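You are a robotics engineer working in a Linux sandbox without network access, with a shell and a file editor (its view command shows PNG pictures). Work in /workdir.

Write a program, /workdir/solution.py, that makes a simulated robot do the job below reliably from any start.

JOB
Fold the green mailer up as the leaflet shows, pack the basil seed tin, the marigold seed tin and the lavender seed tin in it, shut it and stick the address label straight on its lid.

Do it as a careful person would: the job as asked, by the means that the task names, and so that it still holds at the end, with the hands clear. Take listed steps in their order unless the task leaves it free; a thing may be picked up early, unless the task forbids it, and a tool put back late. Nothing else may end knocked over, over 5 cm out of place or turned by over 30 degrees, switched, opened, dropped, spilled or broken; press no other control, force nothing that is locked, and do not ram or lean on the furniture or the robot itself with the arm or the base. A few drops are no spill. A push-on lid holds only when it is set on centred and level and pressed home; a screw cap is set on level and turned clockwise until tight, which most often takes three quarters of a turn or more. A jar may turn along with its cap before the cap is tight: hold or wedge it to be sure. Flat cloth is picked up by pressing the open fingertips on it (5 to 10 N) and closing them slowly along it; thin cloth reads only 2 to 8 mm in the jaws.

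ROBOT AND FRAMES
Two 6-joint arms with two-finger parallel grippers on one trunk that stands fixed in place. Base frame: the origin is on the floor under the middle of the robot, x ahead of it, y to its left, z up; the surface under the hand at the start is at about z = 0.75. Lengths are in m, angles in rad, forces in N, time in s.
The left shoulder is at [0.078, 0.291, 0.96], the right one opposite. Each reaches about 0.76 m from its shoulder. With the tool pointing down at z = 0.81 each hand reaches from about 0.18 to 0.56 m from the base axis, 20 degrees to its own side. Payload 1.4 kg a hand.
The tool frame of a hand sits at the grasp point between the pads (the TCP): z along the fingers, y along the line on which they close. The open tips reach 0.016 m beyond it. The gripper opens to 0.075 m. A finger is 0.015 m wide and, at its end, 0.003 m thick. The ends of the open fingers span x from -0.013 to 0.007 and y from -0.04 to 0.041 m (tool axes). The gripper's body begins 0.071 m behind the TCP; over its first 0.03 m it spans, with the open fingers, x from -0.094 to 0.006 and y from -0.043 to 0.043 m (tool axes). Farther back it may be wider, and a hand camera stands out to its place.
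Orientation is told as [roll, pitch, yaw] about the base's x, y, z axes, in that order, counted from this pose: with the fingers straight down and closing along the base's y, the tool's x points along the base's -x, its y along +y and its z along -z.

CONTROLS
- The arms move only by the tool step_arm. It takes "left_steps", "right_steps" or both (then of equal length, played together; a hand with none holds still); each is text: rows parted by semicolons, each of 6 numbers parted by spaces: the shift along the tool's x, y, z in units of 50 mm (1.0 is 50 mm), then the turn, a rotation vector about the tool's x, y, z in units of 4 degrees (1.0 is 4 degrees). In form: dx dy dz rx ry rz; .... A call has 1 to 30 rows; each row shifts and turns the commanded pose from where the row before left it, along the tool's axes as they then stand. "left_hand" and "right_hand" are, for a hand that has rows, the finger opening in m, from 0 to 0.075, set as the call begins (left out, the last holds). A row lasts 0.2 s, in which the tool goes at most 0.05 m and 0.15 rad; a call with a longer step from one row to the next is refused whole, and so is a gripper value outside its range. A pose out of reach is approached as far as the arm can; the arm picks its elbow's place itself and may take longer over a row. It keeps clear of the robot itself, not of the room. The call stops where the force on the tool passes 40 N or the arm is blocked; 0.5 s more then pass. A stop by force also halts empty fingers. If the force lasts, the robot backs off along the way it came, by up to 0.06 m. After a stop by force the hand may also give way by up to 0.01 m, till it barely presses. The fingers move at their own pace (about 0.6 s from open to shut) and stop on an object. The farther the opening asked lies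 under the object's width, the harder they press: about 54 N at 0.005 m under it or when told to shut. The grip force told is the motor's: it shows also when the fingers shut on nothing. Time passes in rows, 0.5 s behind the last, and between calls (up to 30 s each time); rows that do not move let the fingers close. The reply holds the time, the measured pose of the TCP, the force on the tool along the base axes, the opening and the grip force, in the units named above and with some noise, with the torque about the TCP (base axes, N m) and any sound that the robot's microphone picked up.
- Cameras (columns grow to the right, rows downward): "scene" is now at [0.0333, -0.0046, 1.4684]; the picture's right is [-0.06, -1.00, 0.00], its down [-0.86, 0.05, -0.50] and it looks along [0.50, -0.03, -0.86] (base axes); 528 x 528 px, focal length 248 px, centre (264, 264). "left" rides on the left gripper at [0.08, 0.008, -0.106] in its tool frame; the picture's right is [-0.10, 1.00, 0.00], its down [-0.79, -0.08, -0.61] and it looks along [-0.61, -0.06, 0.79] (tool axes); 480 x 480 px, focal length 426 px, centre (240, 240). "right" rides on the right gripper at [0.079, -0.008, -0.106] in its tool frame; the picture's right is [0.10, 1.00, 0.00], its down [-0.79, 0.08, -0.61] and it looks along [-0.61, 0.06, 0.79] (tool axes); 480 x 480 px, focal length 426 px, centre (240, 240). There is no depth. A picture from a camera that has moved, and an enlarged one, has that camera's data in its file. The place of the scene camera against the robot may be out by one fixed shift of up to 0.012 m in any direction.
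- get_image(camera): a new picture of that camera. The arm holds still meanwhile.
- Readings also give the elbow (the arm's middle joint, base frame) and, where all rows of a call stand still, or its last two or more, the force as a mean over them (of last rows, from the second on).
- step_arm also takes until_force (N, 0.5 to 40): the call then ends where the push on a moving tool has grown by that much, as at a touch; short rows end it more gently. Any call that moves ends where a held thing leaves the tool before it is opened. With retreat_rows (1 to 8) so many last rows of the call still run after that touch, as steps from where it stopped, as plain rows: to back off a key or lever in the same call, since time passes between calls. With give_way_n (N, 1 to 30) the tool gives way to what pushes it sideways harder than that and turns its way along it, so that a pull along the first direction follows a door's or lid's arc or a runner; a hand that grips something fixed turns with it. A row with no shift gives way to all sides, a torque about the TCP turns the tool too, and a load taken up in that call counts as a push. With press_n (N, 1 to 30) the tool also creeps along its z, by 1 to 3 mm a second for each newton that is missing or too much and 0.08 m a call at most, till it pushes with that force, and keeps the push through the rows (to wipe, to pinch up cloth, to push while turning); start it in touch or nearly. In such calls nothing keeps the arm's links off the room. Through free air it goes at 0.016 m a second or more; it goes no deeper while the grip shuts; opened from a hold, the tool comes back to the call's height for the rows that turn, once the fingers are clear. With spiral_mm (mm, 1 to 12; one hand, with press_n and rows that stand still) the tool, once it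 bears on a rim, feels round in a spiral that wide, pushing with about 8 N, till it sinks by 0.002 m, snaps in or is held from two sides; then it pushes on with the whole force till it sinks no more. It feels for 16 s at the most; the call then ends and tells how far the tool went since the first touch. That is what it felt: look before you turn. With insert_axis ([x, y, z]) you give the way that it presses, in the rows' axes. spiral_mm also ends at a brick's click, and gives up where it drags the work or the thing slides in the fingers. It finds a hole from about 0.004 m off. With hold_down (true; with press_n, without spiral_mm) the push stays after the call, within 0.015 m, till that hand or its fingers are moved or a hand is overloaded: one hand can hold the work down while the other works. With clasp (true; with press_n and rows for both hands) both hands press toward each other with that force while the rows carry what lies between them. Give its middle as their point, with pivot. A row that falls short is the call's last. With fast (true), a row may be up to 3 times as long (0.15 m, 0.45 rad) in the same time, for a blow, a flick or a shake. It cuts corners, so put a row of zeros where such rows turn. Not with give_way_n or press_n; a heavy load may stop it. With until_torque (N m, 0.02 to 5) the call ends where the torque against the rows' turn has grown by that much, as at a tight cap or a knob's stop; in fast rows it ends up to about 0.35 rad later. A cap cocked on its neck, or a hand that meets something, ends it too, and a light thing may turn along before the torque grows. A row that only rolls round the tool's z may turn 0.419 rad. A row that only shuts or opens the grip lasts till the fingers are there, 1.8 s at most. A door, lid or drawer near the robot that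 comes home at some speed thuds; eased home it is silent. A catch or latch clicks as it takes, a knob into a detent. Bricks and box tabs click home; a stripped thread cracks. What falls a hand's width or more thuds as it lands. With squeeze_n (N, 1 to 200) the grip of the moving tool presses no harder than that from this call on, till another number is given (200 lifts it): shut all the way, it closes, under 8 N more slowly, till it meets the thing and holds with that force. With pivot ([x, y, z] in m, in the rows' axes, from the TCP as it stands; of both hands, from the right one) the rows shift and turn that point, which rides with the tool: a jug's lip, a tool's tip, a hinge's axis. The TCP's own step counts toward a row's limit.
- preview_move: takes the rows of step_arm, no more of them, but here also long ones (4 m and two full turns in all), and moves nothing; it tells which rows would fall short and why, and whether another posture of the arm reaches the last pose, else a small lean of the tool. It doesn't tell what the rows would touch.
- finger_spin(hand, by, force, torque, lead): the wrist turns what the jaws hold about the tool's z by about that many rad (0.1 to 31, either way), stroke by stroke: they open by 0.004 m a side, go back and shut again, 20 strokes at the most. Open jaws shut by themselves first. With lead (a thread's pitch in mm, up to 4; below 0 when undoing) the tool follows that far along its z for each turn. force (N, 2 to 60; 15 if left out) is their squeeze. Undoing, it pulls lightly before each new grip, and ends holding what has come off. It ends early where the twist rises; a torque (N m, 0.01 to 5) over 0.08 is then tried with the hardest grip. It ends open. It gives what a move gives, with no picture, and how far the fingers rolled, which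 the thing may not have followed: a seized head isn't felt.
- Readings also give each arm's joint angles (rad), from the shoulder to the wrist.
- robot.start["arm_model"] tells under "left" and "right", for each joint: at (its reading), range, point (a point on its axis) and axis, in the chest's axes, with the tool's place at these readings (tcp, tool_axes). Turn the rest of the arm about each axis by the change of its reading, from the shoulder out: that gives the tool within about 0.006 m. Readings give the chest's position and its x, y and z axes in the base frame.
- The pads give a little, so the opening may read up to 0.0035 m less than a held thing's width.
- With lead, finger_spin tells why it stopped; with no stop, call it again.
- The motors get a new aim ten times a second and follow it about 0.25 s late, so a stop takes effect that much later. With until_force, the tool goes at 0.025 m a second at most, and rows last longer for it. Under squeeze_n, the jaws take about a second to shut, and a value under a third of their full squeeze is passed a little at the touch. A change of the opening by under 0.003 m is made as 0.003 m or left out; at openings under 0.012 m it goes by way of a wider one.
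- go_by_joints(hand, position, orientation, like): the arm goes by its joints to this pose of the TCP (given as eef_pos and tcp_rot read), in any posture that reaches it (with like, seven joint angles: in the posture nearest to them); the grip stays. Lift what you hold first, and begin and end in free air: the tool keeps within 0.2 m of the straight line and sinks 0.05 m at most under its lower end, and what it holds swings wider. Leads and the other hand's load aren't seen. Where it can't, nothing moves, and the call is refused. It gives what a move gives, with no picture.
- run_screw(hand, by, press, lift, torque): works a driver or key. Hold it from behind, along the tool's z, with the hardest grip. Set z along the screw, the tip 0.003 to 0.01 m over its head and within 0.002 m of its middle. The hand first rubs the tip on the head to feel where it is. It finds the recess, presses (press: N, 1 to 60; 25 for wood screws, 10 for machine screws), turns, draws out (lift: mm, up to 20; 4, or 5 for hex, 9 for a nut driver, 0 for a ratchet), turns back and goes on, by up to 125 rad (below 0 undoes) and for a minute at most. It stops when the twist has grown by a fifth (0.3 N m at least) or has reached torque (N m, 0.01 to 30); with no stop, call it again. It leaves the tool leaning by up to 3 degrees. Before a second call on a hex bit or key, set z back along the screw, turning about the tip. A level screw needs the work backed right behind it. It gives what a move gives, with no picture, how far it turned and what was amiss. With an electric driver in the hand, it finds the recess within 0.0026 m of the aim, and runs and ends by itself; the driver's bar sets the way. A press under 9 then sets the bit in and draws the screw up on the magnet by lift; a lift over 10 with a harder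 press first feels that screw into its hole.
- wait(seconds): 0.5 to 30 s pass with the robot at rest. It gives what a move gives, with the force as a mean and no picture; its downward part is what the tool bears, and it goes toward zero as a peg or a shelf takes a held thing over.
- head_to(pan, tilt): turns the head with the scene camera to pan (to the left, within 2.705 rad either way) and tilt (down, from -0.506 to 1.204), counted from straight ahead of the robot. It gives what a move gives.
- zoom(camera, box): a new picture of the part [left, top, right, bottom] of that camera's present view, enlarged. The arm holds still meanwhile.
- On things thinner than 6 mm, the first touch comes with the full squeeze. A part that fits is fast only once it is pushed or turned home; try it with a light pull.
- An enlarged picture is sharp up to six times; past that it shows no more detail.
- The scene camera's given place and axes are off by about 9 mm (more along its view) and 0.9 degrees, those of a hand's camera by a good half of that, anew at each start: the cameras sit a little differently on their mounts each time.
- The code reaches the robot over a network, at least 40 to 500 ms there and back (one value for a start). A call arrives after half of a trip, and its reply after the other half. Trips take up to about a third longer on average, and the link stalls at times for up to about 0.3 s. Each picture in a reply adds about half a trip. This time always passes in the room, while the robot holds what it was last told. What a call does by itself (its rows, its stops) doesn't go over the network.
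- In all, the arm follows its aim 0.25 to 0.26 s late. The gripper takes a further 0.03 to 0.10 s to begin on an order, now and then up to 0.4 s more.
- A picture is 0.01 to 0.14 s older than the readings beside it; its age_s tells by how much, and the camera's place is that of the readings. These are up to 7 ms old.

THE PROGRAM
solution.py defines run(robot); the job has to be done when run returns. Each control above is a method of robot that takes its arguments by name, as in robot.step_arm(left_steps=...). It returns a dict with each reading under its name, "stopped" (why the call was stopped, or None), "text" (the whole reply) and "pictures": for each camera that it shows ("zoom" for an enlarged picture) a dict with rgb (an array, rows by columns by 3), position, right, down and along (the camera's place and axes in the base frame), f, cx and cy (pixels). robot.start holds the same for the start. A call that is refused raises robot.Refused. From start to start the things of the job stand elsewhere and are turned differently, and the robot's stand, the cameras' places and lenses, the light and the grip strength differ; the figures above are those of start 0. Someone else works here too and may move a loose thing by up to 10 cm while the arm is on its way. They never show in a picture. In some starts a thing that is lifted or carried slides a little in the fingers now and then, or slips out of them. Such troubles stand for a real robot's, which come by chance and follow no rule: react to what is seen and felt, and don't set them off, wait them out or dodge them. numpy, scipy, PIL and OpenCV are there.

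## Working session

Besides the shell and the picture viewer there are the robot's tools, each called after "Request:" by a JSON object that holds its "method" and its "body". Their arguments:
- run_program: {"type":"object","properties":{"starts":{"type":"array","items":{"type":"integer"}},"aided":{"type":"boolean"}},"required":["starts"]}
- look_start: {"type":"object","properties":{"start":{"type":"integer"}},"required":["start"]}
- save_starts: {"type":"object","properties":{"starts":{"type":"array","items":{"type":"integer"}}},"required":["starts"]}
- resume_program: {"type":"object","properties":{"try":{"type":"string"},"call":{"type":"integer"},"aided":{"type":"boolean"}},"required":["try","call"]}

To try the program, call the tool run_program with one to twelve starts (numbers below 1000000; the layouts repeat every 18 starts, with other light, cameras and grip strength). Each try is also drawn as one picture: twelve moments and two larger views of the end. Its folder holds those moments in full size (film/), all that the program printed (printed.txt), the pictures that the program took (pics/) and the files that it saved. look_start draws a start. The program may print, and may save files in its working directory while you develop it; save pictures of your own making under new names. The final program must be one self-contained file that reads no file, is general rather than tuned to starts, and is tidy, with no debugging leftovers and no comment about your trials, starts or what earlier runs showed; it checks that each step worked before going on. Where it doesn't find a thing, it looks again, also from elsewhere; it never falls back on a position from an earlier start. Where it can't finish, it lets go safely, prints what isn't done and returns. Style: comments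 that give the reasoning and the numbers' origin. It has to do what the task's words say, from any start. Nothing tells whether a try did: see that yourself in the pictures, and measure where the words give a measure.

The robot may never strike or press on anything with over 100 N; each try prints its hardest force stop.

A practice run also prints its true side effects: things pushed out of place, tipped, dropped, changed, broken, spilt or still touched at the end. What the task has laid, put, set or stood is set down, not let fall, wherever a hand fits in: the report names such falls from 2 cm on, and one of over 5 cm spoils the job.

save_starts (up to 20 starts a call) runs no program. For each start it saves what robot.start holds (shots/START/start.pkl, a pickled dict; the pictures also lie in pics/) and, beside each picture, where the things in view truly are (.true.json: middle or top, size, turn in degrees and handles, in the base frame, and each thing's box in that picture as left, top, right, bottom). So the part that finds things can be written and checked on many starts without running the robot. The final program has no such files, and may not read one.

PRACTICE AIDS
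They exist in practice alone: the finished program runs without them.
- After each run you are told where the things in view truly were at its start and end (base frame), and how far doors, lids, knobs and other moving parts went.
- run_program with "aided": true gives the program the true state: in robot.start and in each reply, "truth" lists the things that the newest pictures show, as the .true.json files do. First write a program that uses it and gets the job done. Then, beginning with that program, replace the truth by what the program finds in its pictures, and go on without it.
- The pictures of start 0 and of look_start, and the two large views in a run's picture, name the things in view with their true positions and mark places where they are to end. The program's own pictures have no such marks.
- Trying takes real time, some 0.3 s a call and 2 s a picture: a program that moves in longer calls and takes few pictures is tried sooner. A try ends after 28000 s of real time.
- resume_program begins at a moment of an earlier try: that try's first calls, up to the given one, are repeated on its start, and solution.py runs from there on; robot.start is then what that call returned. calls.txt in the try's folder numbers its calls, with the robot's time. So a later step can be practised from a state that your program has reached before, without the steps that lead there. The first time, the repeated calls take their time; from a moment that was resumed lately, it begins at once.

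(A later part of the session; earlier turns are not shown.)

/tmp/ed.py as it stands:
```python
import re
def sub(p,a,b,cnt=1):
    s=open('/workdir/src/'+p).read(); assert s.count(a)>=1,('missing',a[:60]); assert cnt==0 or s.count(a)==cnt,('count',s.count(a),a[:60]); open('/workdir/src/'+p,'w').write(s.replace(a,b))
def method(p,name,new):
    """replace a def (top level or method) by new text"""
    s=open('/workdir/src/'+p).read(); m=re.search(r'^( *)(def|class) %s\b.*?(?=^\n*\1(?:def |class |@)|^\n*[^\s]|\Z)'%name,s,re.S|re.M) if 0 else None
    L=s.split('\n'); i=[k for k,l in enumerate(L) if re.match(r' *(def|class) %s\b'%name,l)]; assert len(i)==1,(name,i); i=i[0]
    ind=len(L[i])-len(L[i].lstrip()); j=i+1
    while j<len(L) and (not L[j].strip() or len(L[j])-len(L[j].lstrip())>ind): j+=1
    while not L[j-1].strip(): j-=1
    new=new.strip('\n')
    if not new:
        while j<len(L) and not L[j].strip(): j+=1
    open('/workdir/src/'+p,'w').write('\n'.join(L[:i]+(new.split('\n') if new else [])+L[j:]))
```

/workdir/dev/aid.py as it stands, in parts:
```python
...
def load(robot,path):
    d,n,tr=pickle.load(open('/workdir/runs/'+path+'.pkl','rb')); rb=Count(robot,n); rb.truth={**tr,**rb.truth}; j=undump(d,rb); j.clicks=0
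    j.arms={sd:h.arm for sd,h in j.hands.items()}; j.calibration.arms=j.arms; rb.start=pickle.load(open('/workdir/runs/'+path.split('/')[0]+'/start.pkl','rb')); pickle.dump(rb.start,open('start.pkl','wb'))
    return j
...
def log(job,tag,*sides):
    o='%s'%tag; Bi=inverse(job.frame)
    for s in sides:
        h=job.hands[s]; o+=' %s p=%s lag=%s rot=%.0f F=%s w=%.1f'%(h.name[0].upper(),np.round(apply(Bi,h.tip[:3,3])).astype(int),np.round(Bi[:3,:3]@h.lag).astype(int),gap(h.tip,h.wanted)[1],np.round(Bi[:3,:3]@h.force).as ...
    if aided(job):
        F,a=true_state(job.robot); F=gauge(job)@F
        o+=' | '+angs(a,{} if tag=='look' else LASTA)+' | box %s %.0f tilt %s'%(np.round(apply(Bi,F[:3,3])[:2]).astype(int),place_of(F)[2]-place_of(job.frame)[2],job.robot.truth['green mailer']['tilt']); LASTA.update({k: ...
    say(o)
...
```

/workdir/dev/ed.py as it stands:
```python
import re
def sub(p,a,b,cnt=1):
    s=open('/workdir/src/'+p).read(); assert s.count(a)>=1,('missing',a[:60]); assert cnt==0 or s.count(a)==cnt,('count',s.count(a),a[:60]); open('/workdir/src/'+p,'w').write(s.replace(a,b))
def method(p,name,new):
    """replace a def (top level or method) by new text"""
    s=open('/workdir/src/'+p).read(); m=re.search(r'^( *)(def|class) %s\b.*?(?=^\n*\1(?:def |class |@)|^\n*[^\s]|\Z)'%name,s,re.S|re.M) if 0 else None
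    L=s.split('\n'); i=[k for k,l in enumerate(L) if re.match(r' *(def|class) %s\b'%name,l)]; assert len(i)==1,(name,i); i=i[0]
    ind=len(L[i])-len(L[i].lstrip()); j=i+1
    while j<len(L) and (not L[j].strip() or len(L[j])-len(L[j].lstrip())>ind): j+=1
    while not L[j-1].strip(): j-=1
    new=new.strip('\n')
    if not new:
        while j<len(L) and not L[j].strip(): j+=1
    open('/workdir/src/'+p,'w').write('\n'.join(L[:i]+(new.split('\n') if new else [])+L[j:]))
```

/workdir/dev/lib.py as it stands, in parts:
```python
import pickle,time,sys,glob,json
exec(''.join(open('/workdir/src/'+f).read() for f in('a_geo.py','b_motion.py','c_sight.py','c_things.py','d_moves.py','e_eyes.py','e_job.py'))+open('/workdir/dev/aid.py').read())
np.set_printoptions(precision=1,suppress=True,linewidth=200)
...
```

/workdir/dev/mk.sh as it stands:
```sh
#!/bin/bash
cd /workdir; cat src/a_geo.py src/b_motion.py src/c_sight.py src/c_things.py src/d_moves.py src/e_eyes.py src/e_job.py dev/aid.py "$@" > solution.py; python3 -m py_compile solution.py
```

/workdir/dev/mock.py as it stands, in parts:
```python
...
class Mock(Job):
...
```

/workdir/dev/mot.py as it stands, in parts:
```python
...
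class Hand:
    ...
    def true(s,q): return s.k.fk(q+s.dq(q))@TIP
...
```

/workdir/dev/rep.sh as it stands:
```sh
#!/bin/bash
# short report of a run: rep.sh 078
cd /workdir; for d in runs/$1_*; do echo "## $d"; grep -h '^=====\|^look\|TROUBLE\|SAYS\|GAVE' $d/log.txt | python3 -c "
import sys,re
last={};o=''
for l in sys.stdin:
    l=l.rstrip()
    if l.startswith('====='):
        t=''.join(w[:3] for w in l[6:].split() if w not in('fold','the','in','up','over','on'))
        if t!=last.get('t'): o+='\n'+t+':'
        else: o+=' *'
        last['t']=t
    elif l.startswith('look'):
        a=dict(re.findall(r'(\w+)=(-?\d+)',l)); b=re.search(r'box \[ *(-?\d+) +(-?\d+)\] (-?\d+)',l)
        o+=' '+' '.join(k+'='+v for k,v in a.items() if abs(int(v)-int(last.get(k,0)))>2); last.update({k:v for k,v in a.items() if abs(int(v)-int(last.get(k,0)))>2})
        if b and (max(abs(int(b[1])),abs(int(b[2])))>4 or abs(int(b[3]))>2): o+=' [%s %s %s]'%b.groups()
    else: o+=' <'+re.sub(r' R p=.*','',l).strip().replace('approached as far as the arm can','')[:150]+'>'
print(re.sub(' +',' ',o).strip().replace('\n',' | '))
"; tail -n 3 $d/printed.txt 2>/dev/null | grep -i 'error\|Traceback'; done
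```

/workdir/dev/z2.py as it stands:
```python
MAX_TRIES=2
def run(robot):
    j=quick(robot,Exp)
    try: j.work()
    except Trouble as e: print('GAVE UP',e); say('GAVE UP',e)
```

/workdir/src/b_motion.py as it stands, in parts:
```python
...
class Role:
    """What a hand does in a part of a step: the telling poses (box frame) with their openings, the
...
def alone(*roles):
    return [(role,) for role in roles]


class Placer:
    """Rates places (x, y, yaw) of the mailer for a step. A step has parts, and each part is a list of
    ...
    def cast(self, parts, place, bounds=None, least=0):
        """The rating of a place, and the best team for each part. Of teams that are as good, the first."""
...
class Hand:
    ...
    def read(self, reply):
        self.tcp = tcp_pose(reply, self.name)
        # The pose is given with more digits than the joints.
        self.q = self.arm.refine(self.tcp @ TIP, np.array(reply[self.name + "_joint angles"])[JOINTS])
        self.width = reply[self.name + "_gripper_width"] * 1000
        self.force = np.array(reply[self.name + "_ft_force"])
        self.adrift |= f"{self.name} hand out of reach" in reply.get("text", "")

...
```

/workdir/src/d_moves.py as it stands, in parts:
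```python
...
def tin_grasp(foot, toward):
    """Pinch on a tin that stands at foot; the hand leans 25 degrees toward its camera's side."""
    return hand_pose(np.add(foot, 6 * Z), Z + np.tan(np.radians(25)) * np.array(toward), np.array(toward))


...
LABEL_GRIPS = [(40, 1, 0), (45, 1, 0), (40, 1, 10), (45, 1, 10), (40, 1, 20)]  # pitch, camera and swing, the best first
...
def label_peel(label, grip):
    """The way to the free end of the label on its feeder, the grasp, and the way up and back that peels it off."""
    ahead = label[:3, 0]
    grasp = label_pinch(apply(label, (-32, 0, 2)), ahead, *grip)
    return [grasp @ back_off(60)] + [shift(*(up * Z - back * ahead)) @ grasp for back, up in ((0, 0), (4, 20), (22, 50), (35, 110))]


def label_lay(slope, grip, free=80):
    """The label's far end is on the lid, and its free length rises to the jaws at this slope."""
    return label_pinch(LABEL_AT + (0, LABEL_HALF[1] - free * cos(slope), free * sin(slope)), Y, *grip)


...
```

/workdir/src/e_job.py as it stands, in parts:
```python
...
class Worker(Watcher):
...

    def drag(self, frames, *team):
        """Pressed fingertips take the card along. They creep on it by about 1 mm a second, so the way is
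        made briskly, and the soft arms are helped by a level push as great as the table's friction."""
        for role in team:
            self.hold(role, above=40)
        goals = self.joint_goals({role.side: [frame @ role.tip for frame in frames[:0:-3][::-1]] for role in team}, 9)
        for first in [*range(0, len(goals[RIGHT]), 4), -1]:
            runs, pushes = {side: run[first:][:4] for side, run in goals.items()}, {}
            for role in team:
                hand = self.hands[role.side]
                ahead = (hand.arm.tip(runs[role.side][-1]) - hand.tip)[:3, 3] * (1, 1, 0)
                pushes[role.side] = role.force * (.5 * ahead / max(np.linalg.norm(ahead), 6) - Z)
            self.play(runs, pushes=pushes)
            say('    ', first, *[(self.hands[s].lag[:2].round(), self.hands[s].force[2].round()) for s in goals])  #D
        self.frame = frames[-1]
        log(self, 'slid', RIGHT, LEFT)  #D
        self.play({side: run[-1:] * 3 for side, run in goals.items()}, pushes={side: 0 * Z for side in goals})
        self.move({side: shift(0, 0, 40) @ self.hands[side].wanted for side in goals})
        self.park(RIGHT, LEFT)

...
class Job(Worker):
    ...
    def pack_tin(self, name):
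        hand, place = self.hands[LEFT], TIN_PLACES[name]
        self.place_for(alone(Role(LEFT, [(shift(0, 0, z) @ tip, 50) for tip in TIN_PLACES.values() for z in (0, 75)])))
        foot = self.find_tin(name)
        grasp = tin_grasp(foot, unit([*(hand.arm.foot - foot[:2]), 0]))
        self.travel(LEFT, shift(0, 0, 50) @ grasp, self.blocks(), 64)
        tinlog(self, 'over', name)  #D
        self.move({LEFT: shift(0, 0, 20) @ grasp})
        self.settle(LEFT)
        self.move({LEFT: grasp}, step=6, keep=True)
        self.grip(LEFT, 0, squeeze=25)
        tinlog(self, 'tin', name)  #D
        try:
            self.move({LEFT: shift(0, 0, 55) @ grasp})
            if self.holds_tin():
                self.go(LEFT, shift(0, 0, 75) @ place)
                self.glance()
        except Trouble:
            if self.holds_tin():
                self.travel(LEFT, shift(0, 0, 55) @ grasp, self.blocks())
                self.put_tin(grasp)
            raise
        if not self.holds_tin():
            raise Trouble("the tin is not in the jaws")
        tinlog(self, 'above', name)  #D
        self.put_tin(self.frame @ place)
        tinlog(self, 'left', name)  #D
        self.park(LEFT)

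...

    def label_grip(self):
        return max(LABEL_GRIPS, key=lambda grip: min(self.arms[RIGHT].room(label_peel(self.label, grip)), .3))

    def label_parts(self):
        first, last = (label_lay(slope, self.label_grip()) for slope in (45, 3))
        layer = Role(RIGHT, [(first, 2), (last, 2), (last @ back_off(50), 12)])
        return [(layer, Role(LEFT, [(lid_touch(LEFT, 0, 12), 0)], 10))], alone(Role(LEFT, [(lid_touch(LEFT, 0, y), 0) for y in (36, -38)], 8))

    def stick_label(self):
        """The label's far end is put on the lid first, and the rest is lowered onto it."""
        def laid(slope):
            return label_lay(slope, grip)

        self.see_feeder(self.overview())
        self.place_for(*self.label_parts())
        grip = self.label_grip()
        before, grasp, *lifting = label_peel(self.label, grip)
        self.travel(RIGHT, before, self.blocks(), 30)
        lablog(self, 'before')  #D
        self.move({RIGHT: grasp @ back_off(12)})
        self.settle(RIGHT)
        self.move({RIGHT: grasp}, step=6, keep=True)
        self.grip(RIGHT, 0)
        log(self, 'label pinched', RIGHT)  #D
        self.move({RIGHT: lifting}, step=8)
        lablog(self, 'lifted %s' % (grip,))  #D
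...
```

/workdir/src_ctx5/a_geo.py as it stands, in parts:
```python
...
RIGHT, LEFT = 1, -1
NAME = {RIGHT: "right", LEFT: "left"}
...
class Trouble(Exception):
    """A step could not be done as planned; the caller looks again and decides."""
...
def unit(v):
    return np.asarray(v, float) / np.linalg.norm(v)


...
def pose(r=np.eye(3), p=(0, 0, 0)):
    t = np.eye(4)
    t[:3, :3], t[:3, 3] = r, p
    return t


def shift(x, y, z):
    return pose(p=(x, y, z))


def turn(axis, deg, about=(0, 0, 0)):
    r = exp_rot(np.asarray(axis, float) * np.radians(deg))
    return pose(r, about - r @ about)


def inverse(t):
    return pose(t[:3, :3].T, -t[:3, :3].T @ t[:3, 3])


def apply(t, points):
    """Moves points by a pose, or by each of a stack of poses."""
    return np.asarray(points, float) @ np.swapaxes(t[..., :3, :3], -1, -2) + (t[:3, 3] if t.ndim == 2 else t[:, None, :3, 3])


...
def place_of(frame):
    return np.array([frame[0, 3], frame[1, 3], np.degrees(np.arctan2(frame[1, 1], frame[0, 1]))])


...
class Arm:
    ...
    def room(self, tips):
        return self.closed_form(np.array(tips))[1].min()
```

```bash
cd /workdir; python3 - <<'E'
exec(open('/workdir/dev/ed.py').read())
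J='e_job.py'
sub(J,'''    def drag(self''','''    def best_way(self, side, ways, width, thing):
        """ways holds lists of poses (base frame) for taking something off a thing; the key of the one with the most room."""
        placer = Placer(self.arms, [self.things[name] for name in self.things if name != thing], self.edge, self.angles)
        roles = [Role(side, [(inverse(self.frame) @ tip, width) for tip in poses], how=key) for key, poses in ways.items()]
        rating, chosen = placer.cast([alone(*roles)], place_of(self.frame))
        say('way %.2f' % rating, chosen and chosen[0][0].how)  #D
        if not chosen:
            raise Trouble(f"the {NAME[side]} hand does not reach the {thing}")
        return chosen[0][0].how

    def drag(self''')
method(J,'label_grip','''
    def label_grip(self):
        return self.best_way(RIGHT, {grip: label_peel(self.label, grip) for grip in LABEL_GRIPS}, 30, "feeder")
''')
sub(J,'''        first, last = (label_lay(slope, self.label_grip()) for slope in (45, 3))
''','''        grip = self.label_grip()
        first, last = label_lay(45, grip), label_lay(3, grip)
''')
sub(J,'''        grasp = tin_grasp(foot, unit([*(hand.arm.foot - foot[:2]), 0]))
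''','''        grasps = {a: tin_grasp(foot, apply(turn(Z, a), unit([*(hand.arm.foot - foot[:2]), 0]))) for a in (0, 30, -30, 60, -60, 90, -90)}
        grasp = grasps[self.best_way(LEFT, {a: [tip, shift(0, 0, 55) @ tip] for a, tip in grasps.items()}, 64, "tray")]
''')
E
cat > /tmp/t1.py <<'E'
import sys; sys.argv=sys.argv[:1]; __name__='x'
exec(open('/workdir/dev/mock.py').read())
def say(*a): global o; o+=' %s %s'%(a[0][4:],a[1])
for k in range(18):
    j=Mock(k); o=str(k)
    for yaw in(-12,0,12):
        j.label=pose(p=(*LAY[k]['label'],825))@turn(Z,yaw)
        try: j.label_grip()
        except Trouble: pass
    o+=' |'
    for d in((40,40),(-40,40),(-40,-40),(40,-40)):
        foot=j.tray[:3,3]+(*d,24); hand=j.hands[LEFT]
        grasps = {a: tin_grasp(foot, apply(turn(Z, a), unit([*(hand.arm.foot - foot[:2]), 0]))) for a in (0, 30, -30, 60, -60, 90, -90)}
        try: j.best_way(LEFT, {a: [tip, shift(0, 0, 55) @ tip] for a, tip in grasps.items()}, 64, "tray")
        except Trouble: pass
    print(LAY[k]['label'],LAY[k]['tray'],o.replace('1.00','1').replace(', ',','))
E
python3 /tmp/t1.py; python3 - <<'E'
import glob,json
for f in sorted(glob.glob('/workdir/shots/*/pics/*scene.true.json'))[:18]:
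    d=json.load(open(f)); d=d if isinstance(d,list) else d.get('things',d)
    print([round(t['yaw']) for t in d if t['name']=='address label'],end=' ')
E
```

```text
(np.float64(475.0), np.float64(-370.0)) (450, 290) 0 1 (45,1,0) 1 (40,1,0) 1 (40,1,0) | 1 0 1 0 1 0 1 0
(np.float64(474.0), np.float64(-370.0)) (np.float64(442.0), np.float64(298.0)) 1 1 (45,1,0) 1 (40,1,0) 1 (40,1,0) | 1 0 1 0 1 0 1 0
(np.float64(474.0), np.float64(-370.0)) (453, 347) 2 1 (45,1,0) 1 (40,1,0) 1 (40,1,0) | 1 0 1 0 1 0 1 0
(np.float64(524.0), np.float64(-420.0)) (np.float64(514.0), np.float64(238.0)) 3 1 (40,1,0) 1 (40,1,0) 1 (40,1,0) | 1 0 1 0 1 0 1 0
(np.float64(424.0), np.float64(-520.0)) (394, 141) 4 1 (40,1,0) 1 (40,1,0) 1 (40,1,0) | 1 0 1 0 1 0 1 0
(np.float64(474.0), np.float64(-520.0)) (450, 150) 5 1 (40,1,0) 1 (40,1,0) 1 (40,1,0) | 1 0 1 0 1 0 1 0
(524, -320) (510, 335) 6 1 (40,1,0) 1 (40,1,0) 1 (40,1,0) | 1 0 1 0 1 0 1 0
(np.float64(524.0), np.float64(-370.0)) (np.float64(493.0), np.float64(273.0)) 7 1 (40,1,0) 1 (40,1,0) 1 (40,1,0) | 1 0 1 0 1 0 1 0
(574, -320) (565, 330) 8 1 (40,1,0) 1 (40,1,0) 1 (40,1,0) | 1 0 1 0 1 0 1 0
(np.float64(373.0), np.float64(-427.0)) (np.float64(358.0), np.float64(220.0)) 9 0.23 (45,1,0) 1 (40,1,20) 1 (45,1,0) | 1 0 1 60 1 -30 1 0
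(np.float64(474.0), np.float64(-320.0)) (np.float64(442.0), np.float64(344.0)) 10 1 (45,1,0) 1 (45,1,0) 1 (40,1,0) | 1 0 1 0 1 0 1 0
(np.float64(424.0), np.float64(-320.0)) (np.float64(402.0), np.float64(380.0)) 11 0.48 (45,1,10) 0.96 (45,1,10) 1 (45,1,0) | 1 0 1 0 1 0 1 0
(np.float64(524.0), np.float64(-470.0)) (495, 195) 12 1 (40,1,0) 1 (40,1,0) 1 (40,1,0) | 1 0 1 0 1 0 1 0
(np.float64(424.0), np.float64(-520.0)) (np.float64(397.0), np.float64(158.0)) 13 1 (40,1,0) 1 (40,1,0) 1 (40,1,0) | 1 0 1 0 1 0 1 0
(np.float64(424.0), np.float64(-470.0)) (395, 190) 14 1 (45,1,0) 1 (40,1,0) 1 (40,1,0) | 1 0 1 0 1 0 1 0
(np.float64(424.0), np.float64(-470.0)) (395, 190) 15 1 (45,1,0) 1 (40,1,0) 1 (40,1,0) | 1 0 1 0 1 0 1 0
(np.float64(513.0), np.float64(-475.0)) (np.float64(515.0), np.float64(209.0)) 16 1 (40,1,0) 1 (40,1,0) 1 (40,1,0) | 1 0 1 0 1 0 1 0
(np.float64(574.0), np.float64(-470.0)) (np.float64(548.0), np.float64(169.0)) 17 1 (40,1,0) 1 (40,1,0) 1 (40,1,0) | 1 0 1 0 1 0 1 0
[-90] [-90] [-90] [-90] [-90] [-90] [-90] [-90] [-90] [-90] [-90] [-90] [-90] [-90] [] [-90] [] [-90] 
```

```bash
cd /workdir; dev/mk.sh dev/z2.py
```

```text
(no output)
```

Request:
{"method": "run_program", "body": {"starts": [27,35,36,40], "aided": true}}

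```text
start 27: the program ran to its end; ended at 2335 s after 1103 calls; force stops 1, the hardest at 40 N; side effects: none; picture: runs/079_start27/film.png
truly, at the start (base frame, m): green mailer middle [0.296, -0.103, 0.751], turned -72.0 degrees; basil seed tin middle [0.317, 0.255, 0.782], turned -85.0 degrees; green mailer inside top [0.3, -0.102, 0.752], turned -72.0 degrees; marigold seed tin middle [0.323, 0.179, 0.782], turned -85.0 degrees; lavender seed tin middle [0.393, 0.261, 0.782], turned -85.0 degrees; address label middle [0.373, -0.427, 0.825], turned -90.0 degrees; green mailer right outer wall middle [0.331, -0.209, 0.751], turned to -0.0 degrees (shut 90.0, open 0.0); green mailer front wall middle [0.222, -0.128, 0.751], turned to 0.0 degrees (shut 90.0, open 0.0); green mailer right front ear middle [0.256, -0.229, 0.751], turned to -0.0 degrees (shut 90.0, open 0.0); green mailer right wall top middle [0.339, -0.234, 0.751], turned to 0.0 degrees (shut 90.0, open 0.0); green mailer back wall middle [0.37, -0.078, 0.751], turned to -0.0 degrees (shut 90.0, open 0.0); green mailer right back ear middle [0.402, -0.18, 0.751], turned to 0.0 degrees (shut 90.0, open 0.0); green mailer right inner wall middle [0.348, -0.26, 0.751], turned to 0.0 degrees (shut 90.0, open 0.0); tomato seed tin middle [0.399, 0.186, 0.782], turned -85.0 degrees; seed tin tray middle [0.358, 0.22, 0.765], turned -85.0 degrees; green mailer left outer wall middle [0.261, 0.002, 0.751], turned to -0.0 degrees (shut 90.0, open 0.0)
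truly, at the end (base frame, m): green mailer middle [0.332, -0.038, 0.751], turned -81.0 degrees; basil seed tin middle [0.364, -0.039, 0.761], turned -1.0 degrees; green mailer inside top [0.336, -0.037, 0.752], turned -81.0 degrees; marigold seed tin middle [0.347, -0.08, 0.761], turned -73.0 degrees; lavender seed tin middle [0.335, 0.006, 0.761], turned -143.0 degrees; address label middle [0.373, -0.427, 0.825], turned -90.0 degrees; label feeder middle [0.408, -0.427, 0.787], turned -90.0 degrees; seed tin tray middle [0.335, 0.259, 0.765], turned -74.0 degrees; tomato seed tin middle [0.382, 0.232, 0.782], turned -75.0 degrees; calculator zero key middle [0.466, -0.644, 0.766], slid to -0.0 (shut 0.0, open 0.002); label roll middle [0.525, 0.4, 0.772], turned 180.0 degrees; calculator point key middle [0.466, -0.668, 0.766], slid to -0.0 (shut 0.0, open 0.002); green mailer right lid wing middle [0.386, -0.114, 0.857], turned to 71.2 degrees (shut 90.0, open 0.0); green mailer right wall top middle [0.344, -0.12, 0.801], turned to 96.8 degrees (shut 90.0, open 0.0); green mailer right front ear middle [0.314, -0.125, 0.775], turned to 89.5 degrees (shut 90.0, open 0.0); calculator two key middle [0.487, -0.668, 0.766], slid to -0.0 (shut 0.0, open 0.002)
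truly, parts that move: green mailer right outer wall turns from 90 (shut) to 0 (open) degrees: -0 at the start, -0.1 to 90.6 on the way, 89.5 at the end; green mailer front wall turns from 90 (shut) to 0 (open) degrees: 0 at the start, 0 to 145.9 on the way, 89.6 at the end; green mailer right front ear turns from 90 (shut) to 0 (open) degrees: -0 at the start, -19.5 to 152.3 on the way, 89.5 at the end; green mailer right wall top turns from 90 (shut) to 0 (open) degrees: 0 at the start, -4 to 98.1 on the way, 96.8 at the end; green mailer back wall turns from 90 (shut) to 0 (open) degrees: -0 at the start, -0 to 147.2 on the way, 89.3 at the end; green mailer right back ear turns from 90 (shut) to 0 (open) degrees: 0 at the start, -9.8 to 154.6 on the way, 89.5 at the end; green mailer right inner wall turns from 90 (shut) to 0 (open) degrees: 0 at the start, 0 to 148.5 on the way, 83.3 at the end; green mailer left outer wall turns from 90 (shut) to 0 (open) degrees: -0 at the start, -0.1 to 90.6 on the way, 89.5 at the end
While trying to fold up the front wall: a move was stopped: stopped in row 1 (left hand): the force on the tool passed its limit at 40 N (the readings are from after the stop); the commanded pose is now the measured one
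While trying to shut the lid: the lid did not follow
While trying to fold in the right wing: the jaws did not get hold of the lid
GAVE UP could not fold in the right wing

start 35: the program ran to its end; ended at 794 s after 387 calls; force stops 0; side effects: none; picture: runs/079_start35/film.png
truly, at the start (base frame, m): green mailer middle [0.482, -0.14, 0.751], turned -115.0 degrees; basil seed tin middle [0.507, 0.204, 0.782], turned -86.0 degrees; green mailer inside top [0.486, -0.142, 0.752], turned -115.0 degrees; marigold seed tin middle [0.512, 0.128, 0.782], turned -86.0 degrees; lavender seed tin middle [0.583, 0.21, 0.782], turned -86.0 degrees; address label middle [0.574, -0.47, 0.825], turned -90.0 degrees; green mailer right front ear middle [0.367, -0.204, 0.751], turned to -0.0 degrees (shut 90.0, open 0.0); green mailer front wall middle [0.412, -0.107, 0.751], turned to 0.0 degrees (shut 90.0, open 0.0); green mailer right outer wall middle [0.435, -0.241, 0.751], turned to -0.0 degrees (shut 90.0, open 0.0); green mailer right wall top middle [0.423, -0.265, 0.751], turned to 0.0 degrees (shut 90.0, open 0.0); green mailer right inner wall middle [0.412, -0.29, 0.751], turned to 0.0 degrees (shut 90.0, open 0.0); green mailer left front ear middle [0.459, -0.011, 0.751], turned to -0.0 degrees (shut 90.0, open 0.0); green mailer right back ear middle [0.506, -0.27, 0.751], turned to 0.0 degrees (shut 90.0, open 0.0); green mailer back wall middle [0.553, -0.174, 0.751], turned to -0.0 degrees (shut 90.0, open 0.0); green mailer left outer wall middle [0.53, -0.04, 0.751], turned to -0.0 degrees (shut 90.0, open 0.0); green mailer left wall top middle [0.542, -0.015, 0.751], turned to 0.0 degrees (shut 90.0, open 0.0)
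truly, at the end (base frame, m): green mailer middle [0.524, -0.111, 0.751], turned -136.0 degrees; basil seed tin middle [0.507, 0.204, 0.782], turned -86.0 degrees; green mailer inside top [0.527, -0.114, 0.752], turned -136.0 degrees; marigold seed tin middle [0.512, 0.128, 0.782], turned -86.0 degrees; lavender seed tin middle [0.583, 0.21, 0.782], turned -86.0 degrees; address label middle [0.574, -0.47, 0.825], turned -90.0 degrees; green mailer right inner wall middle [0.406, -0.226, 0.751], turned to -0.0 degrees (shut 90.0, open 0.0); green mailer right lid wing middle [0.525, -0.25, 0.834], turned to 0.3 degrees (shut 90.0, open 0.0); green mailer right wall top middle [0.425, -0.208, 0.751], turned to -0.0 degrees (shut 90.0, open 0.0); green mailer right back ear middle [0.501, -0.232, 0.773], turned to -42.1 degrees (shut 90.0, open 0.0); green mailer right outer wall middle [0.444, -0.189, 0.751], turned to 0.2 degrees (shut 90.0, open 0.0); label feeder middle [0.61, -0.47, 0.787], turned -90.0 degrees
truly, parts that move: green mailer right front ear turns from 90 (shut) to 0 (open) degrees: -0 at the start, -23.2 to 152.5 on the way, 90.8 at the end; green mailer front wall turns from 90 (shut) to 0 (open) degrees: 0 at the start, 0 to 147.3 on the way, 79.6 at the end; green mailer right outer wall turns from 90 (shut) to 0 (open) degrees: -0 at the start, -0 to 0.4 on the way, 0.2 at the end; green mailer right wall top turns from 90 (shut) to 0 (open) degrees: 0 at the start, 0 to 0 on the way, -0 at the end; green mailer right inner wall turns from 90 (shut) to 0 (open) degrees: 0 at the start, 0 to 0 on the way, -0 at the end; green mailer left front ear turns from 90 (shut) to 0 (open) degrees: -0 at the start, -23.2 to -0 on the way, -9.7 at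 the end; green mailer right back ear turns from 90 (shut) to 0 (open) degrees: 0 at the start, -78.5 to 0.4 on the way, -42.1 at the end; green mailer back wall turns from 90 (shut) to 0 (open) degrees: -0 at the start, -0 to 161.2 on the way, 85.4 at the end
While trying to fold up the front wall: the edge of a flap could not be pried up
While trying to fold up the back wall: the jaws did not get hold of the lid
GAVE UP could not fold in the right back ear

start 36: the program ran to its end; ended at 394 s after 204 calls; force stops 1, the hardest at 40 N; side effects: sp mailer is still touched; picture: runs/079_start36/film.png
truly, at the start (base frame, m): green mailer middle [0.395, -0.069, 0.751], turned -108.0 degrees; basil seed tin middle [0.405, 0.325, 0.782], turned -89.0 degrees; green mailer inside top [0.399, -0.07, 0.752], turned -108.0 degrees; marigold seed tin middle [0.407, 0.249, 0.782], turned -89.0 degrees; lavender seed tin middle [0.481, 0.327, 0.782], turned -89.0 degrees; address label middle [0.474, -0.37, 0.825], turned -90.0 degrees; label feeder middle [0.51, -0.37, 0.787], turned -90.0 degrees; green mailer right inner wall middle [0.344, -0.226, 0.751], turned to 0.0 degrees (shut 90.0, open 0.0); green mailer right wall top middle [0.352, -0.2, 0.751], turned to 0.0 degrees (shut 90.0, open 0.0); green mailer right outer wall middle [0.361, -0.174, 0.751], turned to -0.0 degrees (shut 90.0, open 0.0); seed tin tray middle [0.444, 0.288, 0.765], turned -89.0 degrees; green mailer right back ear middle [0.435, -0.194, 0.751], turned to 0.0 degrees (shut 90.0, open 0.0); green mailer right front ear middle [0.289, -0.146, 0.751], turned to -0.0 degrees (shut 90.0, open 0.0); tomato seed tin middle [0.483, 0.251, 0.782], turned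 -89.0 degrees; green mailer right lid wing middle [0.515, -0.209, 0.751], turned to 0.0 degrees (shut 90.0, open 0.0); grey mouse middle [0.4, -0.8, 0.769], turned 145.0 degrees
truly, at the end (base frame, m): green mailer middle [0.446, 0.056, 0.751], turned -172.0 degrees; basil seed tin middle [0.405, 0.325, 0.782], turned -89.0 degrees; green mailer inside top [0.446, 0.052, 0.752], turned -172.0 degrees; marigold seed tin middle [0.407, 0.249, 0.782], turned -89.0 degrees; address label middle [0.474, -0.37, 0.825], turned -90.0 degrees; green mailer front wall middle [0.438, 0.113, 0.775], turned to 79.2 degrees (shut 90.0, open 0.0); green mailer right outer wall middle [0.336, 0.041, 0.751], turned to 0.2 degrees (shut 90.0, open 0.0); green mailer right front ear middle [0.332, 0.104, 0.773], turned to -10.9 degrees (shut 90.0, open 0.0); green mailer right wall top middle [0.309, 0.038, 0.751], turned to -0.0 degrees (shut 90.0, open 0.0); green mailer back wall middle [0.456, -0.022, 0.751], turned to 0.2 degrees (shut 90.0, open 0.0); green mailer right back ear middle [0.35, -0.034, 0.751], turned to 0.2 degrees (shut 90.0, open 0.0); green mailer right inner wall middle [0.282, 0.034, 0.751], turned to -0.0 degrees (shut 90.0, open 0.0); green mailer tuck flap middle [0.475, -0.169, 0.763], turned to 31.8 degrees (shut 90.0, open 0.0); green mailer left front ear middle [0.543, 0.131, 0.773], turned to -10.9 degrees (shut 90.0, open 0.0); green mailer left outer wall middle [0.556, 0.07, 0.751], turned to 0.1 degrees (shut 90.0, open 0.0); green mailer lid middle [0.466, -0.099, 0.751], turned to -0.3 degrees (shut 90.0, open 0.0)
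truly, parts that move: green mailer right inner wall turns from 90 (shut) to 0 (open) degrees: 0 at the start, 0 to 0 on the way, -0 at the end; green mailer right wall top turns from 90 (shut) to 0 (open) degrees: 0 at the start, 0 to 0 on the way, -0 at the end; green mailer right outer wall turns from 90 (shut) to 0 (open) degrees: -0 at the start, -0 to 0.3 on the way, 0.2 at the end; green mailer right back ear turns from 90 (shut) to 0 (open) degrees: 0 at the start, 0 to 0.2 on the way, 0.2 at the end; green mailer right front ear turns from 90 (shut) to 0 (open) degrees: -0 at the start, -24.9 to -0 on the way, -10.9 at the end; green mailer right lid wing turns from 90 (shut) to 0 (open) degrees: 0 at the start, 0 to 0.9 on the way, 0.8 at the end; calculator zero key slides from 0 (shut) to 2 (open) mm: -0 at the start, -0 to -0 on the way, -0 at the end; green mailer left outer wall turns from 90 (shut) to 0 (open) degrees: -0 at the start, -0 to 1 on the way, 0.1 at the end
While trying to fold up the back wall: the jaws did not get hold of the lid
While trying to fold up the back wall: the jaws did not get hold of the lid
GAVE UP a move was stopped: stopped in row 2 (left hand): the force on the tool passed its limit at 40 N (the readings are from after the stop); the commanded pose is now the measured one

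start 40: the program ran to its end; ended at 426 s after 176 calls; force stops 2, the hardest at 42 N; side effects: none; picture: runs/079_start40/film.png
truly, at the start (base frame, m): green mailer middle [0.336, -0.229, 0.751], turned -111.0 degrees; basil seed tin middle [0.356, 0.179, 0.782], turned -90.0 degrees; green mailer inside top [0.339, -0.23, 0.752], turned -111.0 degrees; marigold seed tin middle [0.356, 0.103, 0.782], turned -90.0 degrees; lavender seed tin middle [0.432, 0.18, 0.782], turned -90.0 degrees; address label middle [0.424, -0.52, 0.825], turned -90.0 degrees; green mailer right outer wall middle [0.296, -0.332, 0.751], turned to -0.0 degrees (shut 90.0, open 0.0); green mailer right wall top middle [0.286, -0.358, 0.751], turned to 0.0 degrees (shut 90.0, open 0.0); green mailer right back ear middle [0.369, -0.356, 0.751], turned to 0.0 degrees (shut 90.0, open 0.0); green mailer right front ear middle [0.226, -0.3, 0.751], turned to -0.0 degrees (shut 90.0, open 0.0); green mailer right inner wall middle [0.276, -0.383, 0.751], turned to 0.0 degrees (shut 90.0, open 0.0); green mailer back wall middle [0.409, -0.257, 0.751], turned to -0.0 degrees (shut 90.0, open 0.0); green mailer front wall middle [0.263, -0.201, 0.751], turned to 0.0 degrees (shut 90.0, open 0.0); green mailer right lid wing middle [0.448, -0.375, 0.751], turned to 0.0 degrees (shut 90.0, open 0.0); green mailer lid middle [0.481, -0.285, 0.751], turned to -0.0 degrees (shut 90.0, open 0.0); green mailer left outer wall middle [0.376, -0.125, 0.751], turned to -0.0 degrees (shut 90.0, open 0.0)
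truly, at the end (base frame, m): green mailer middle [0.367, -0.234, 0.751], turned -76.0 degrees; basil seed tin middle [0.356, 0.179, 0.782], turned -90.0 degrees; green mailer inside top [0.371, -0.233, 0.752], turned -76.0 degrees; marigold seed tin middle [0.356, 0.103, 0.782], turned -90.0 degrees; lavender seed tin middle [0.432, 0.18, 0.782], turned -90.0 degrees; address label middle [0.424, -0.52, 0.825], turned -90.0 degrees; green mailer right front ear middle [0.32, -0.355, 0.758], turned to 0.0 degrees (shut 90.0, open 0.0); green mailer right inner wall middle [0.407, -0.394, 0.751], turned to -0.0 degrees (shut 90.0, open 0.0); green mailer right wall top middle [0.401, -0.368, 0.751], turned to -0.0 degrees (shut 90.0, open 0.0); green mailer right outer wall middle [0.394, -0.341, 0.751], turned to 0.3 degrees (shut 90.0, open 0.0); green mailer front wall middle [0.292, -0.252, 0.758], turned to 17.7 degrees (shut 90.0, open 0.0); label feeder middle [0.46, -0.52, 0.787], turned -90.0 degrees; green mailer right back ear middle [0.468, -0.318, 0.751], turned to 0.1 degrees (shut 90.0, open 0.0); green mailer left front ear middle [0.268, -0.149, 0.758], turned to 0.0 degrees (shut 90.0, open 0.0); green mailer back wall middle [0.443, -0.214, 0.751], turned to 0.0 degrees (shut 90.0, open 0.0); green mailer left outer wall middle [0.34, -0.126, 0.751], turned to 0.0 degrees (shut 90.0, open 0.0)
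truly, parts that move: green mailer right outer wall turns from 90 (shut) to 0 (open) degrees: -0 at the start, -0 to 1 on the way, 0.3 at the end; green mailer right wall top turns from 90 (shut) to 0 (open) degrees: 0 at the start, 0 to 0 on the way, -0 at the end; green mailer right back ear turns from 90 (shut) to 0 (open) degrees: 0 at the start, 0 to 0.1 on the way, 0.1 at the end; green mailer right front ear turns from 90 (shut) to 0 (open) degrees: -0 at the start, -0 to -0 on the way, 0 at the end; green mailer right inner wall turns from 90 (shut) to 0 (open) degrees: 0 at the start, 0 to 0 on the way, -0 at the end; green mailer back wall turns from 90 (shut) to 0 (open) degrees: -0 at the start, -0 to 0.1 on the way, 0 at the end; green mailer front wall turns from 90 (shut) to 0 (open) degrees: 0 at the start, 0 to 45.3 on the way, 17.7 at the end; green mailer right lid wing turns from 90 (shut) to 0 (open) degrees: 0 at the start, 0 to 0 on the way, 0 at the end
While trying to fold up the front wall: a move was stopped: stopped in row 16 (right hand): the force on the tool passed its limit at 40 N (the readings are from after the stop); the commanded pose is now the measured one
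While trying to fold up the front wall: a move was stopped: stopped in row 2 (right hand): the force on the tool passed its limit at 42 N (the readings are from after the stop); the commanded pose is now the measured one
GAVE UP could not fold up the front wall
```

```bash
cd /workdir; dev/rep.sh 079; cat > dev/seg.sh <<'E'
#!/bin/bash
# seg.sh run 'step words' [nth]: the log of one step
awk -v pat="$2" -v n="${3:-0}" '/^=====/{on=($0~pat); if(on)k++; if(n&&k!=n)on=0} on' /workdir/runs/$1/log.txt | grep -v 'SAVED\|^glance 0' | sed 's/array//g; s/np.float64//g; s/  */ /g; s/\[ /[/g; s/ tilt 0$//; s/ | box \[-\?[012] -\?[012]\] -\?[01]$//; s/rot=[01] //g; s/ (the readings are.*//' | cut -c1-${W:-170}
E
chmod +x dev/seg.sh; dev/seg.sh 079_start40 'front wall' | tail -n +8
```

```text
## runs/079_start27
frowal: [-8 -2 -5] * * <SAYS 104 stopped in row 1 (left hand): the force on the tool passed its limit at 40 N (the readings are from after the stop); the commanded pose is no> <TROUBLE a move was stopped: stopped in row 1 (left hand): the force on the tool passed its limit at 40 N (the readings are from after the stop); the c> front=14 * front=87 Rfe=-8 Lfe=-8 | bacwal: * back=81 lid=-37 tuck=9 Rbe=-10 Lbe=-10 | rigfroear: * front=80 Rfe=91 | rigbacear: back=78 * back=70 Rbe=91 | leffroear: * Lfe=92 | lefbacear: front=77 * Lbe=87 | creriginnwal: * Ri=88 | rolrigsidwal: <SAYS 602 stopped in row 3 (right hand): the held thing left the tool; the commanded pose is now the measured one> <SAYS 635 heard: click, click> front=87 back=87 lid=-45 Ro=89 Rt=87 Ri=92 | crelefinnwal: * Lt=6 Li=66 [16 3 0] | rollefsidwal: <SAYS 744 the right forearm leant on something, up to 4 N> <SAYS 792 heard: click, click> Lbe=90 Lo=89 Lt=86 Li=93 | lefwin: front=90 * back=91 lid=-13 Lw=81 [2 -14 0]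 | rigwin: tuck=5 Rt=95 Ri=85 Rw=81 [0 -13 0] | tuc: lid=-44 tuck=82 [7 3 0] | pacbastin: *  | pacmartin:  | paclavtin:  | shulid: * <TROUBLE the lid did not follow> tuck=89 Rw=71 [-3 -64 -3]  | rigwin: * <TROUBLE the jaws did not get hold of the lid> lid=-5 tuck=72 <GAVE UP could not fold in the right wing>
## runs/079_start35
frowal: <SAYS 41 stopped in row 3 (right hand): the held thing left the tool; the commanded pose is now the measured one> <TROUBLE the edge of a flap could not be pried up> front=62 * front=88 Rfe=-10 Lfe=-10 | bacwal: * <TROUBLE the jaws did not get hold of the lid> front=79 back=4 tuck=25 * back=89 lid=-44 tuck=7 Rbe=-40 | rigfroear: * Rfe=91 Lbe=-40 | rigbacear: back=85 lid=-47 * <GAVE UP could not fold in the right back ear>
## runs/079_start36
frowal: front=88 Rfe=-11 Lfe=-11 | bacwal: * <TROUBLE the jaws did not get hold of the lid> front=82 tuck=32 * <TROUBLE the jaws did not get hold of the lid> <SAYS 204 stopped in row 2 (left hand): the force on the tool passed its limit at 40 N (the readings are from after the stop); the commanded pose is no> <GAVE UP a move was stopped: stopped in row 2 (left hand): the force on the tool passed its limit at 40 N (the readings are from after the stop); the c>
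## runs/079_start40
frowal: [-1 -10 -23] * [-1 -4 -14] * <SAYS 70 stopped in row 16 (right hand): the force on the tool passed its limit at 40 N (the readings are from after the stop); the commanded pose is n> <TROUBLE a move was stopped: stopped in row 16 (right hand): the force on the tool passed its limit at 40 N (the readings are from after the stop); the> front=6 * [-2 -5 -12] * [-1 -4 -12] * <SAYS 169 stopped in row 2 (right hand): the force on the tool passed its limit at 42 N (the readings are from after the stop); the commanded pose is n> <TROUBLE a move was stopped: stopped in row 2 (right hand): the force on the tool passed its limit at 42 N (the readings are from after the stop); the > front=18 <GAVE UP could not fold up the front wall>
slid R p=[43 -15 1] lag=[6 14 2] rot=4 F=[-2 -6 11] w=0.0 L p=[-113 9 2] lag=[1 -3 2] F=[-2 2 4] w=0.0 | | box [-4 -16] -23
 [m0 #2]
look | | box [-1 -10] -23
===== fold up the front wall
place [360. -230. 3.] 0.30 [369. -230. 26.] 1.00
 0 (([8., 2.]), (14.0)) (([-6., -2.]), (10.0))
 4 (([10., 1.]), (12.0)) (([-9., -4.]), (7.0))
 8 (([9., 3.]), (11.0)) (([-8., -4.]), (10.0))
 -1 (([7., 0.]), (9.0)) (([-6., -3.]), (9.0))
slid R p=[46 -6 1] lag=[3 6 2] rot=2 F=[0 -5 9] w=0.0 L p=[-109 12 0] lag=[1 -6 3] rot=2 F=[4 4 9] w=0.0 | | box [-2 -5] -14
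 [m0 #3]
look | | box [-1 -4] -14
===== fold up the front wall
place [365. -231. 12.] 0.48
 left [-40. -103. 0.] [-0.53 0. 1. ] 20 holder [-0.12 0.21 -0.97] [-0.28 -0.94 -0.17]
squeezed 2.9 L p=[-47 -78 -6] lag=[10 3 10] rot=3 F=[-2 -1 24] w=48.5 |
 (1, 2) 48.5 
 (3, 4) 48.5 front=3
 (5, 7) 48.4 front=6
 SAYS 70 stopped in row 16 (right hand): the force on the tool passed its limit at 40 N
TROUBLE a move was stopped: stopped in row 16 (right hand): the force on the tool passed its limit at 40 N
look | front=6
 [m0 #4]
look | front=6
===== fold up the front wall
place [364. -230. 12.] 0.44 [369. -230. 26.] 1.00
 0 (([8., 3.]), (18.0)) (([-12., -7.]), (10.0))
 4 (([12., 4.]), (14.0)) (([-14., -9.]), (11.0))
 -1 (([12., 4.]), (14.0)) (([-14., -9.]), (7.0))
slid R p=[47 -13 0] lag=[2 13 3] rot=2 F=[-2 -7 14] w=0.0 L p=[-110 22 0] lag=[2 -16 3] rot=4 F=[-3 5 7] w=0.0 | | box [-2 -5] -12
 [m0 #5]
look | front=6 | box [-2 -5] -12
===== fold up the front wall
place [364. -231. 14.] 0.31 [369. -230. 26.] 1.00
 0 (([14., 4.]), (15.0)) (([-11., -7.]), (10.0))
 4 (([16., 5.]), (15.0)) (([-12., -8.]), (10.0))
 -1 (([17., 5.]), (14.0)) (([-12., -8.]), (9.0))
slid R p=[46 -17 0] lag=[3 17 3] rot=3 F=[-2 -6 14] w=0.0 L p=[-110 20 0] lag=[2 -14 3] rot=3 F=[2 7 9] w=0.0 | | box [-2 -5] -12
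 [m0 #6]
look | front=6 | box [-1 -4] -12
===== fold up the front wall
place [365. -231. 14.] 0.31
 right [40. -103. 0.] [0.29 0. 1. ] 20 holder [0.42 -0. -0.91] [-0.61 -0.74 -0.28]
squeezed -4.0 R p=[36 -79 -2] lag=[0 3 5] F=[0 0 24] w=58.0 |
 (1, 2) 56.9 front=8
 (3, 4) 56.8 front=11
 (5, 7) 56.6 front=14
 (9, 29) 46.1 front=36
pried R p=[37 -71 12] lag=[-1 1 8] F=[1 -2 16] w=46.1 | front=36
pry rest R p=[38 -74 39] lag=[-2 3 6] F=[0 0 -2] w=74.5 | front=16
squeezed -5.0 R p=[36 -79 -1] lag=[0 4 4] F=[-1 1 23] w=55.9 |
 (1, 2) 53.6 
 (3, 4) 53.5 front=19
 (5, 7) 53.3 front=23
 (9, 29) 44.8 front=45
pried R p=[36 -70 12] lag=[0 -1 8] F=[-1 -2 17] w=44.8 | front=45
pry rest R p=[39 -75 39] lag=[-2 4 6] F=[-1 -1 -1] w=73.6 | front=23
touch z=-0.7 R p=[34 -99 5] lag=[0 5 1] F=[-3 -13 37] w=40.4 | front=18
 SAYS 169 stopped in row 2 (right hand): the force on the tool passed its limit at 42 N
TROUBLE a move was stopped: stopped in row 2 (right hand): the force on the tool passed its limit at 42 N
look | front=18
 [m0 #7]
look | front=18
GAVE UP could not fold up the front wall
```

```bash
cd /workdir; dev/seg.sh 079_start36 'back wall' | tail -n +9 | grep -v '^ (\|\[m'; echo; dev/seg.sh 079_start27 'front wall' 3| grep -v '\[m'; echo; dev/seg.sh 079_start35 'front wall' 1| grep -v '\[m\|^ ([135]'
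```

```text
squeezed -0.3 R p=[-1 228 -2] lag=[-3 -2 4] F=[1 0 23] w=65.9 |
pried R p=[-4 195 0] lag=[1 26 19] rot=6 F=[2 -3 16] w=0.0 | tuck=8
pry rest R p=[1 219 40] lag=[-5 2 4] F=[0 0 -1] w=73.6 |
squeezed -0.1 R p=[-1 227 -2] lag=[-3 -1 4] F=[2 1 24] w=65.9 |
pried R p=[-1 219 11] lag=[-2 2 7] F=[2 1 20] w=52.5 | tuck=44
pry rest R p=[0 225 39] lag=[-3 -4 5] rot=2 F=[0 0 -1] w=73.6 | tuck=21
squeezed -0.1 R p=[-1 227 -2] lag=[-3 -2 4] F=[2 1 23] w=65.9 |
pried R p=[-1 225 10] lag=[-3 -4 9] F=[0 3 19] w=38.7 | tuck=53
pry rest R p=[0 224 39] lag=[-4 -2 5] F=[-1 0 -1] w=74.2 | tuck=32
touch z=1.9 R p=[-5 246 12] lag=[-2 1 -2] F=[3 1 3] w=41.6 |
under R p=[-6 233 12] lag=[0 1 2] F=[-3 1 -1] w=38.7 |
lifted R p=[-6 179 138] lag=[-1 1 0] F=[0 0 -1] w=38.7 L p=[40 -19 -1] lag=[-5 5 6] F=[3 -1 22] w=0.0 |
pinched R p=[-14 164 89] lag=[0 0 0] F=[0 0 1] w=0.0 |
TROUBLE the jaws did not get hold of the lid R p=[-14 164 89] lag=[0 0 0] F=[0 0 1] w=0.0 L p=[40 -19 -1] lag=[-4 5 6] F=[2 -1 22] w=0.0 |
look | front=82 tuck=32 Rfe=-11 Lfe=-11
look | front=82 tuck=32 Rfe=-11 Lfe=-11
===== fold up the back wall
place [454. 56. -82.] 1.00
touch z=1.6 R p=[-6 246 12] lag=[0 1 -2] F=[1 1 2] w=40.0 |
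under R p=[-5 232 12] lag=[-1 1 2] F=[-3 1 -1] w=40.0 |
lifted R p=[-7 181 138] lag=[-1 -2 1] F=[0 0 -1] w=40.0 L p=[42 -19 -1] lag=[-6 4 6] F=[0 0 20] w=0.0 |
pinched R p=[-14 164 89] lag=[0 0 0] F=[-1 -1 2] w=0.0 |
TROUBLE the jaws did not get hold of the lid R p=[-14 164 89] lag=[0 0 0] F=[-1 -1 2] w=0.0 L p=[42 -19 0] lag=[-6 4 6] F=[0 -1 20] w=0.0 |
 SAYS 204 stopped in row 2 (left hand): the force on the tool passed its limit at 40 N
GAVE UP a move was stopped: stopped in row 2 (left hand): the force on the tool passed its limit at 40 N

===== fold up the front wall
place [341. -96. 40.] 1.00
 right [70. -103. 0.] [-0.09 0. 1. ] 20 holder [0.21 -0.37 -0.91] [-0.87 -0.5 0. ]
squeezed -2.5 R p=[73 -78 -2] lag=[1 2 4] F=[1 1 19] w=56.3 |
 (1, 2) 56.3 front=2
 (3, 4) 56.3 front=4
 (5, 7) 56.1 front=8
 (9, 29) 13.9 
pried R p=[76 -51 -1] lag=[-2 -20 19] rot=5 F=[-1 -1 12] w=0.0 |
pry rest R p=[74 -72 41] lag=[0 0 3] F=[1 1 -1] w=74.3 |
squeezed -0.5 R p=[72 -79 -2] lag=[1 4 4] F=[0 -1 20] w=53.8 |
 (1, 2) 53.8 front=2
 (3, 4) 53.8 front=4
 (5, 7) 53.6 front=8
 (9, 29) 25.6 front=4
pried R p=[76 -52 -1] lag=[-2 -20 19] rot=5 F=[0 0 12] w=0.0 | front=4
pry rest R p=[75 -73 41] lag=[-1 1 2] F=[0 0 -1] w=74.3 |
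squeezed 0.9 R p=[72 -81 -2] lag=[1 6 3] F=[1 -2 21] w=48.3 |
 (1, 2) 48.3 front=6
 (3, 4) 48.3 front=8
 (5, 7) 48.1 front=11
 (9, 29) 45.8 front=33
pried R p=[73 -75 10] lag=[0 3 8] F=[0 -3 16] w=45.8 | front=33
pry rest R p=[75 -74 40] lag=[-2 2 3] F=[-1 0 -2] w=74.5 | front=14
 SAYS 104 stopped in row 1 (left hand): the force on the tool passed its limit at 40 N
TROUBLE a move was stopped: stopped in row 1 (left hand): the force on the tool passed its limit at 40 N
look | front=14
look | front=14

===== fold up the front wall
place [481. -144. -26.] 0.81
 right [40. -103. 0.] [0.29 0. 1. ] 30 holder [0.29 0.51 -0.81] [0.42 -0.83 -0.37]
squeezed -2.1 R p=[41 -74 -1] lag=[-5 -1 4] rot=3 F=[-1 -2 22] w=60.6 |
 (9, 29) 48.3 front=30
pried R p=[39 -53 1] lag=[-2 -17 18] rot=5 F=[0 0 15] w=0.0 | front=6
pry rest R p=[37 -74 42] lag=[0 3 3] F=[1 1 -2] w=74.4 | front=8
squeezed -1.7 R p=[42 -75 -2] lag=[-5 -1 4] rot=3 F=[0 -2 23] w=61.5 |
 (9, 29) 45.9 front=38
pried R p=[41 -72 12] lag=[-4 1 7] rot=2 F=[0 -4 19] w=45.9 | front=38
 SAYS 41 stopped in row 3 (right hand): the held thing left the tool; the commanded pose is now the measured one
pry rest R p=[38 -73 41] lag=[-2 3 3] F=[-1 -1 -1] w=73.8 | front=17
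squeezed -1.1 R p=[42 -74 -2] lag=[-5 -1 4] rot=3 F=[0 -1 22] w=61.5 |
pried R p=[38 -55 1] lag=[-2 -20 6] rot=5 F=[1 0 17] w=1.8 | front=89
pry rest R p=[40 -74 29] lag=[-4 -1 3] F=[0 0 -1] w=74.1 | front=49
squeezed -1.5 R p=[40 -75 -2] lag=[-4 0 4] rot=2 F=[0 -2 22] w=61.8 |
pried R p=[37 -54 0] lag=[0 -21 6] rot=5 F=[1 0 16] w=3.0 | front=88
pry rest R p=[39 -76 29] lag=[-3 1 2] F=[0 0 -1] w=73.8 | front=50
squeezed -0.4 R p=[41 -74 -3] lag=[-5 -1 4] rot=2 F=[0 -3 22] w=65.1 |
pried R p=[38 -54 1] lag=[-1 -21 5] rot=5 F=[2 0 17] w=1.8 | front=87
pry rest R p=[40 -73 29] lag=[-4 -2 2] F=[0 0 -1] w=74.1 | front=50
squeezed -1.9 R p=[42 -75 -4] lag=[-5 0 5] rot=2 F=[0 -3 22] w=63.9 |
 (9, 29) 1.8 front=108
pried R p=[37 -50 2] lag=[0 -22 16] rot=5 F=[1 0 15] w=1.8 | front=108
pry rest R p=[40 -72 40] lag=[-3 0 3] F=[-1 0 -1] w=74.1 | front=62
TROUBLE the edge of a flap could not be pried up R p=[40 -72 40] lag=[-3 0 3] F=[-1 0 -1] w=74.1 L p=[-62 17 -7] lag=[-1 8 11] rot=2 F=[0 -1 20] w=0.0 |
look | front=62
look | front=62
```

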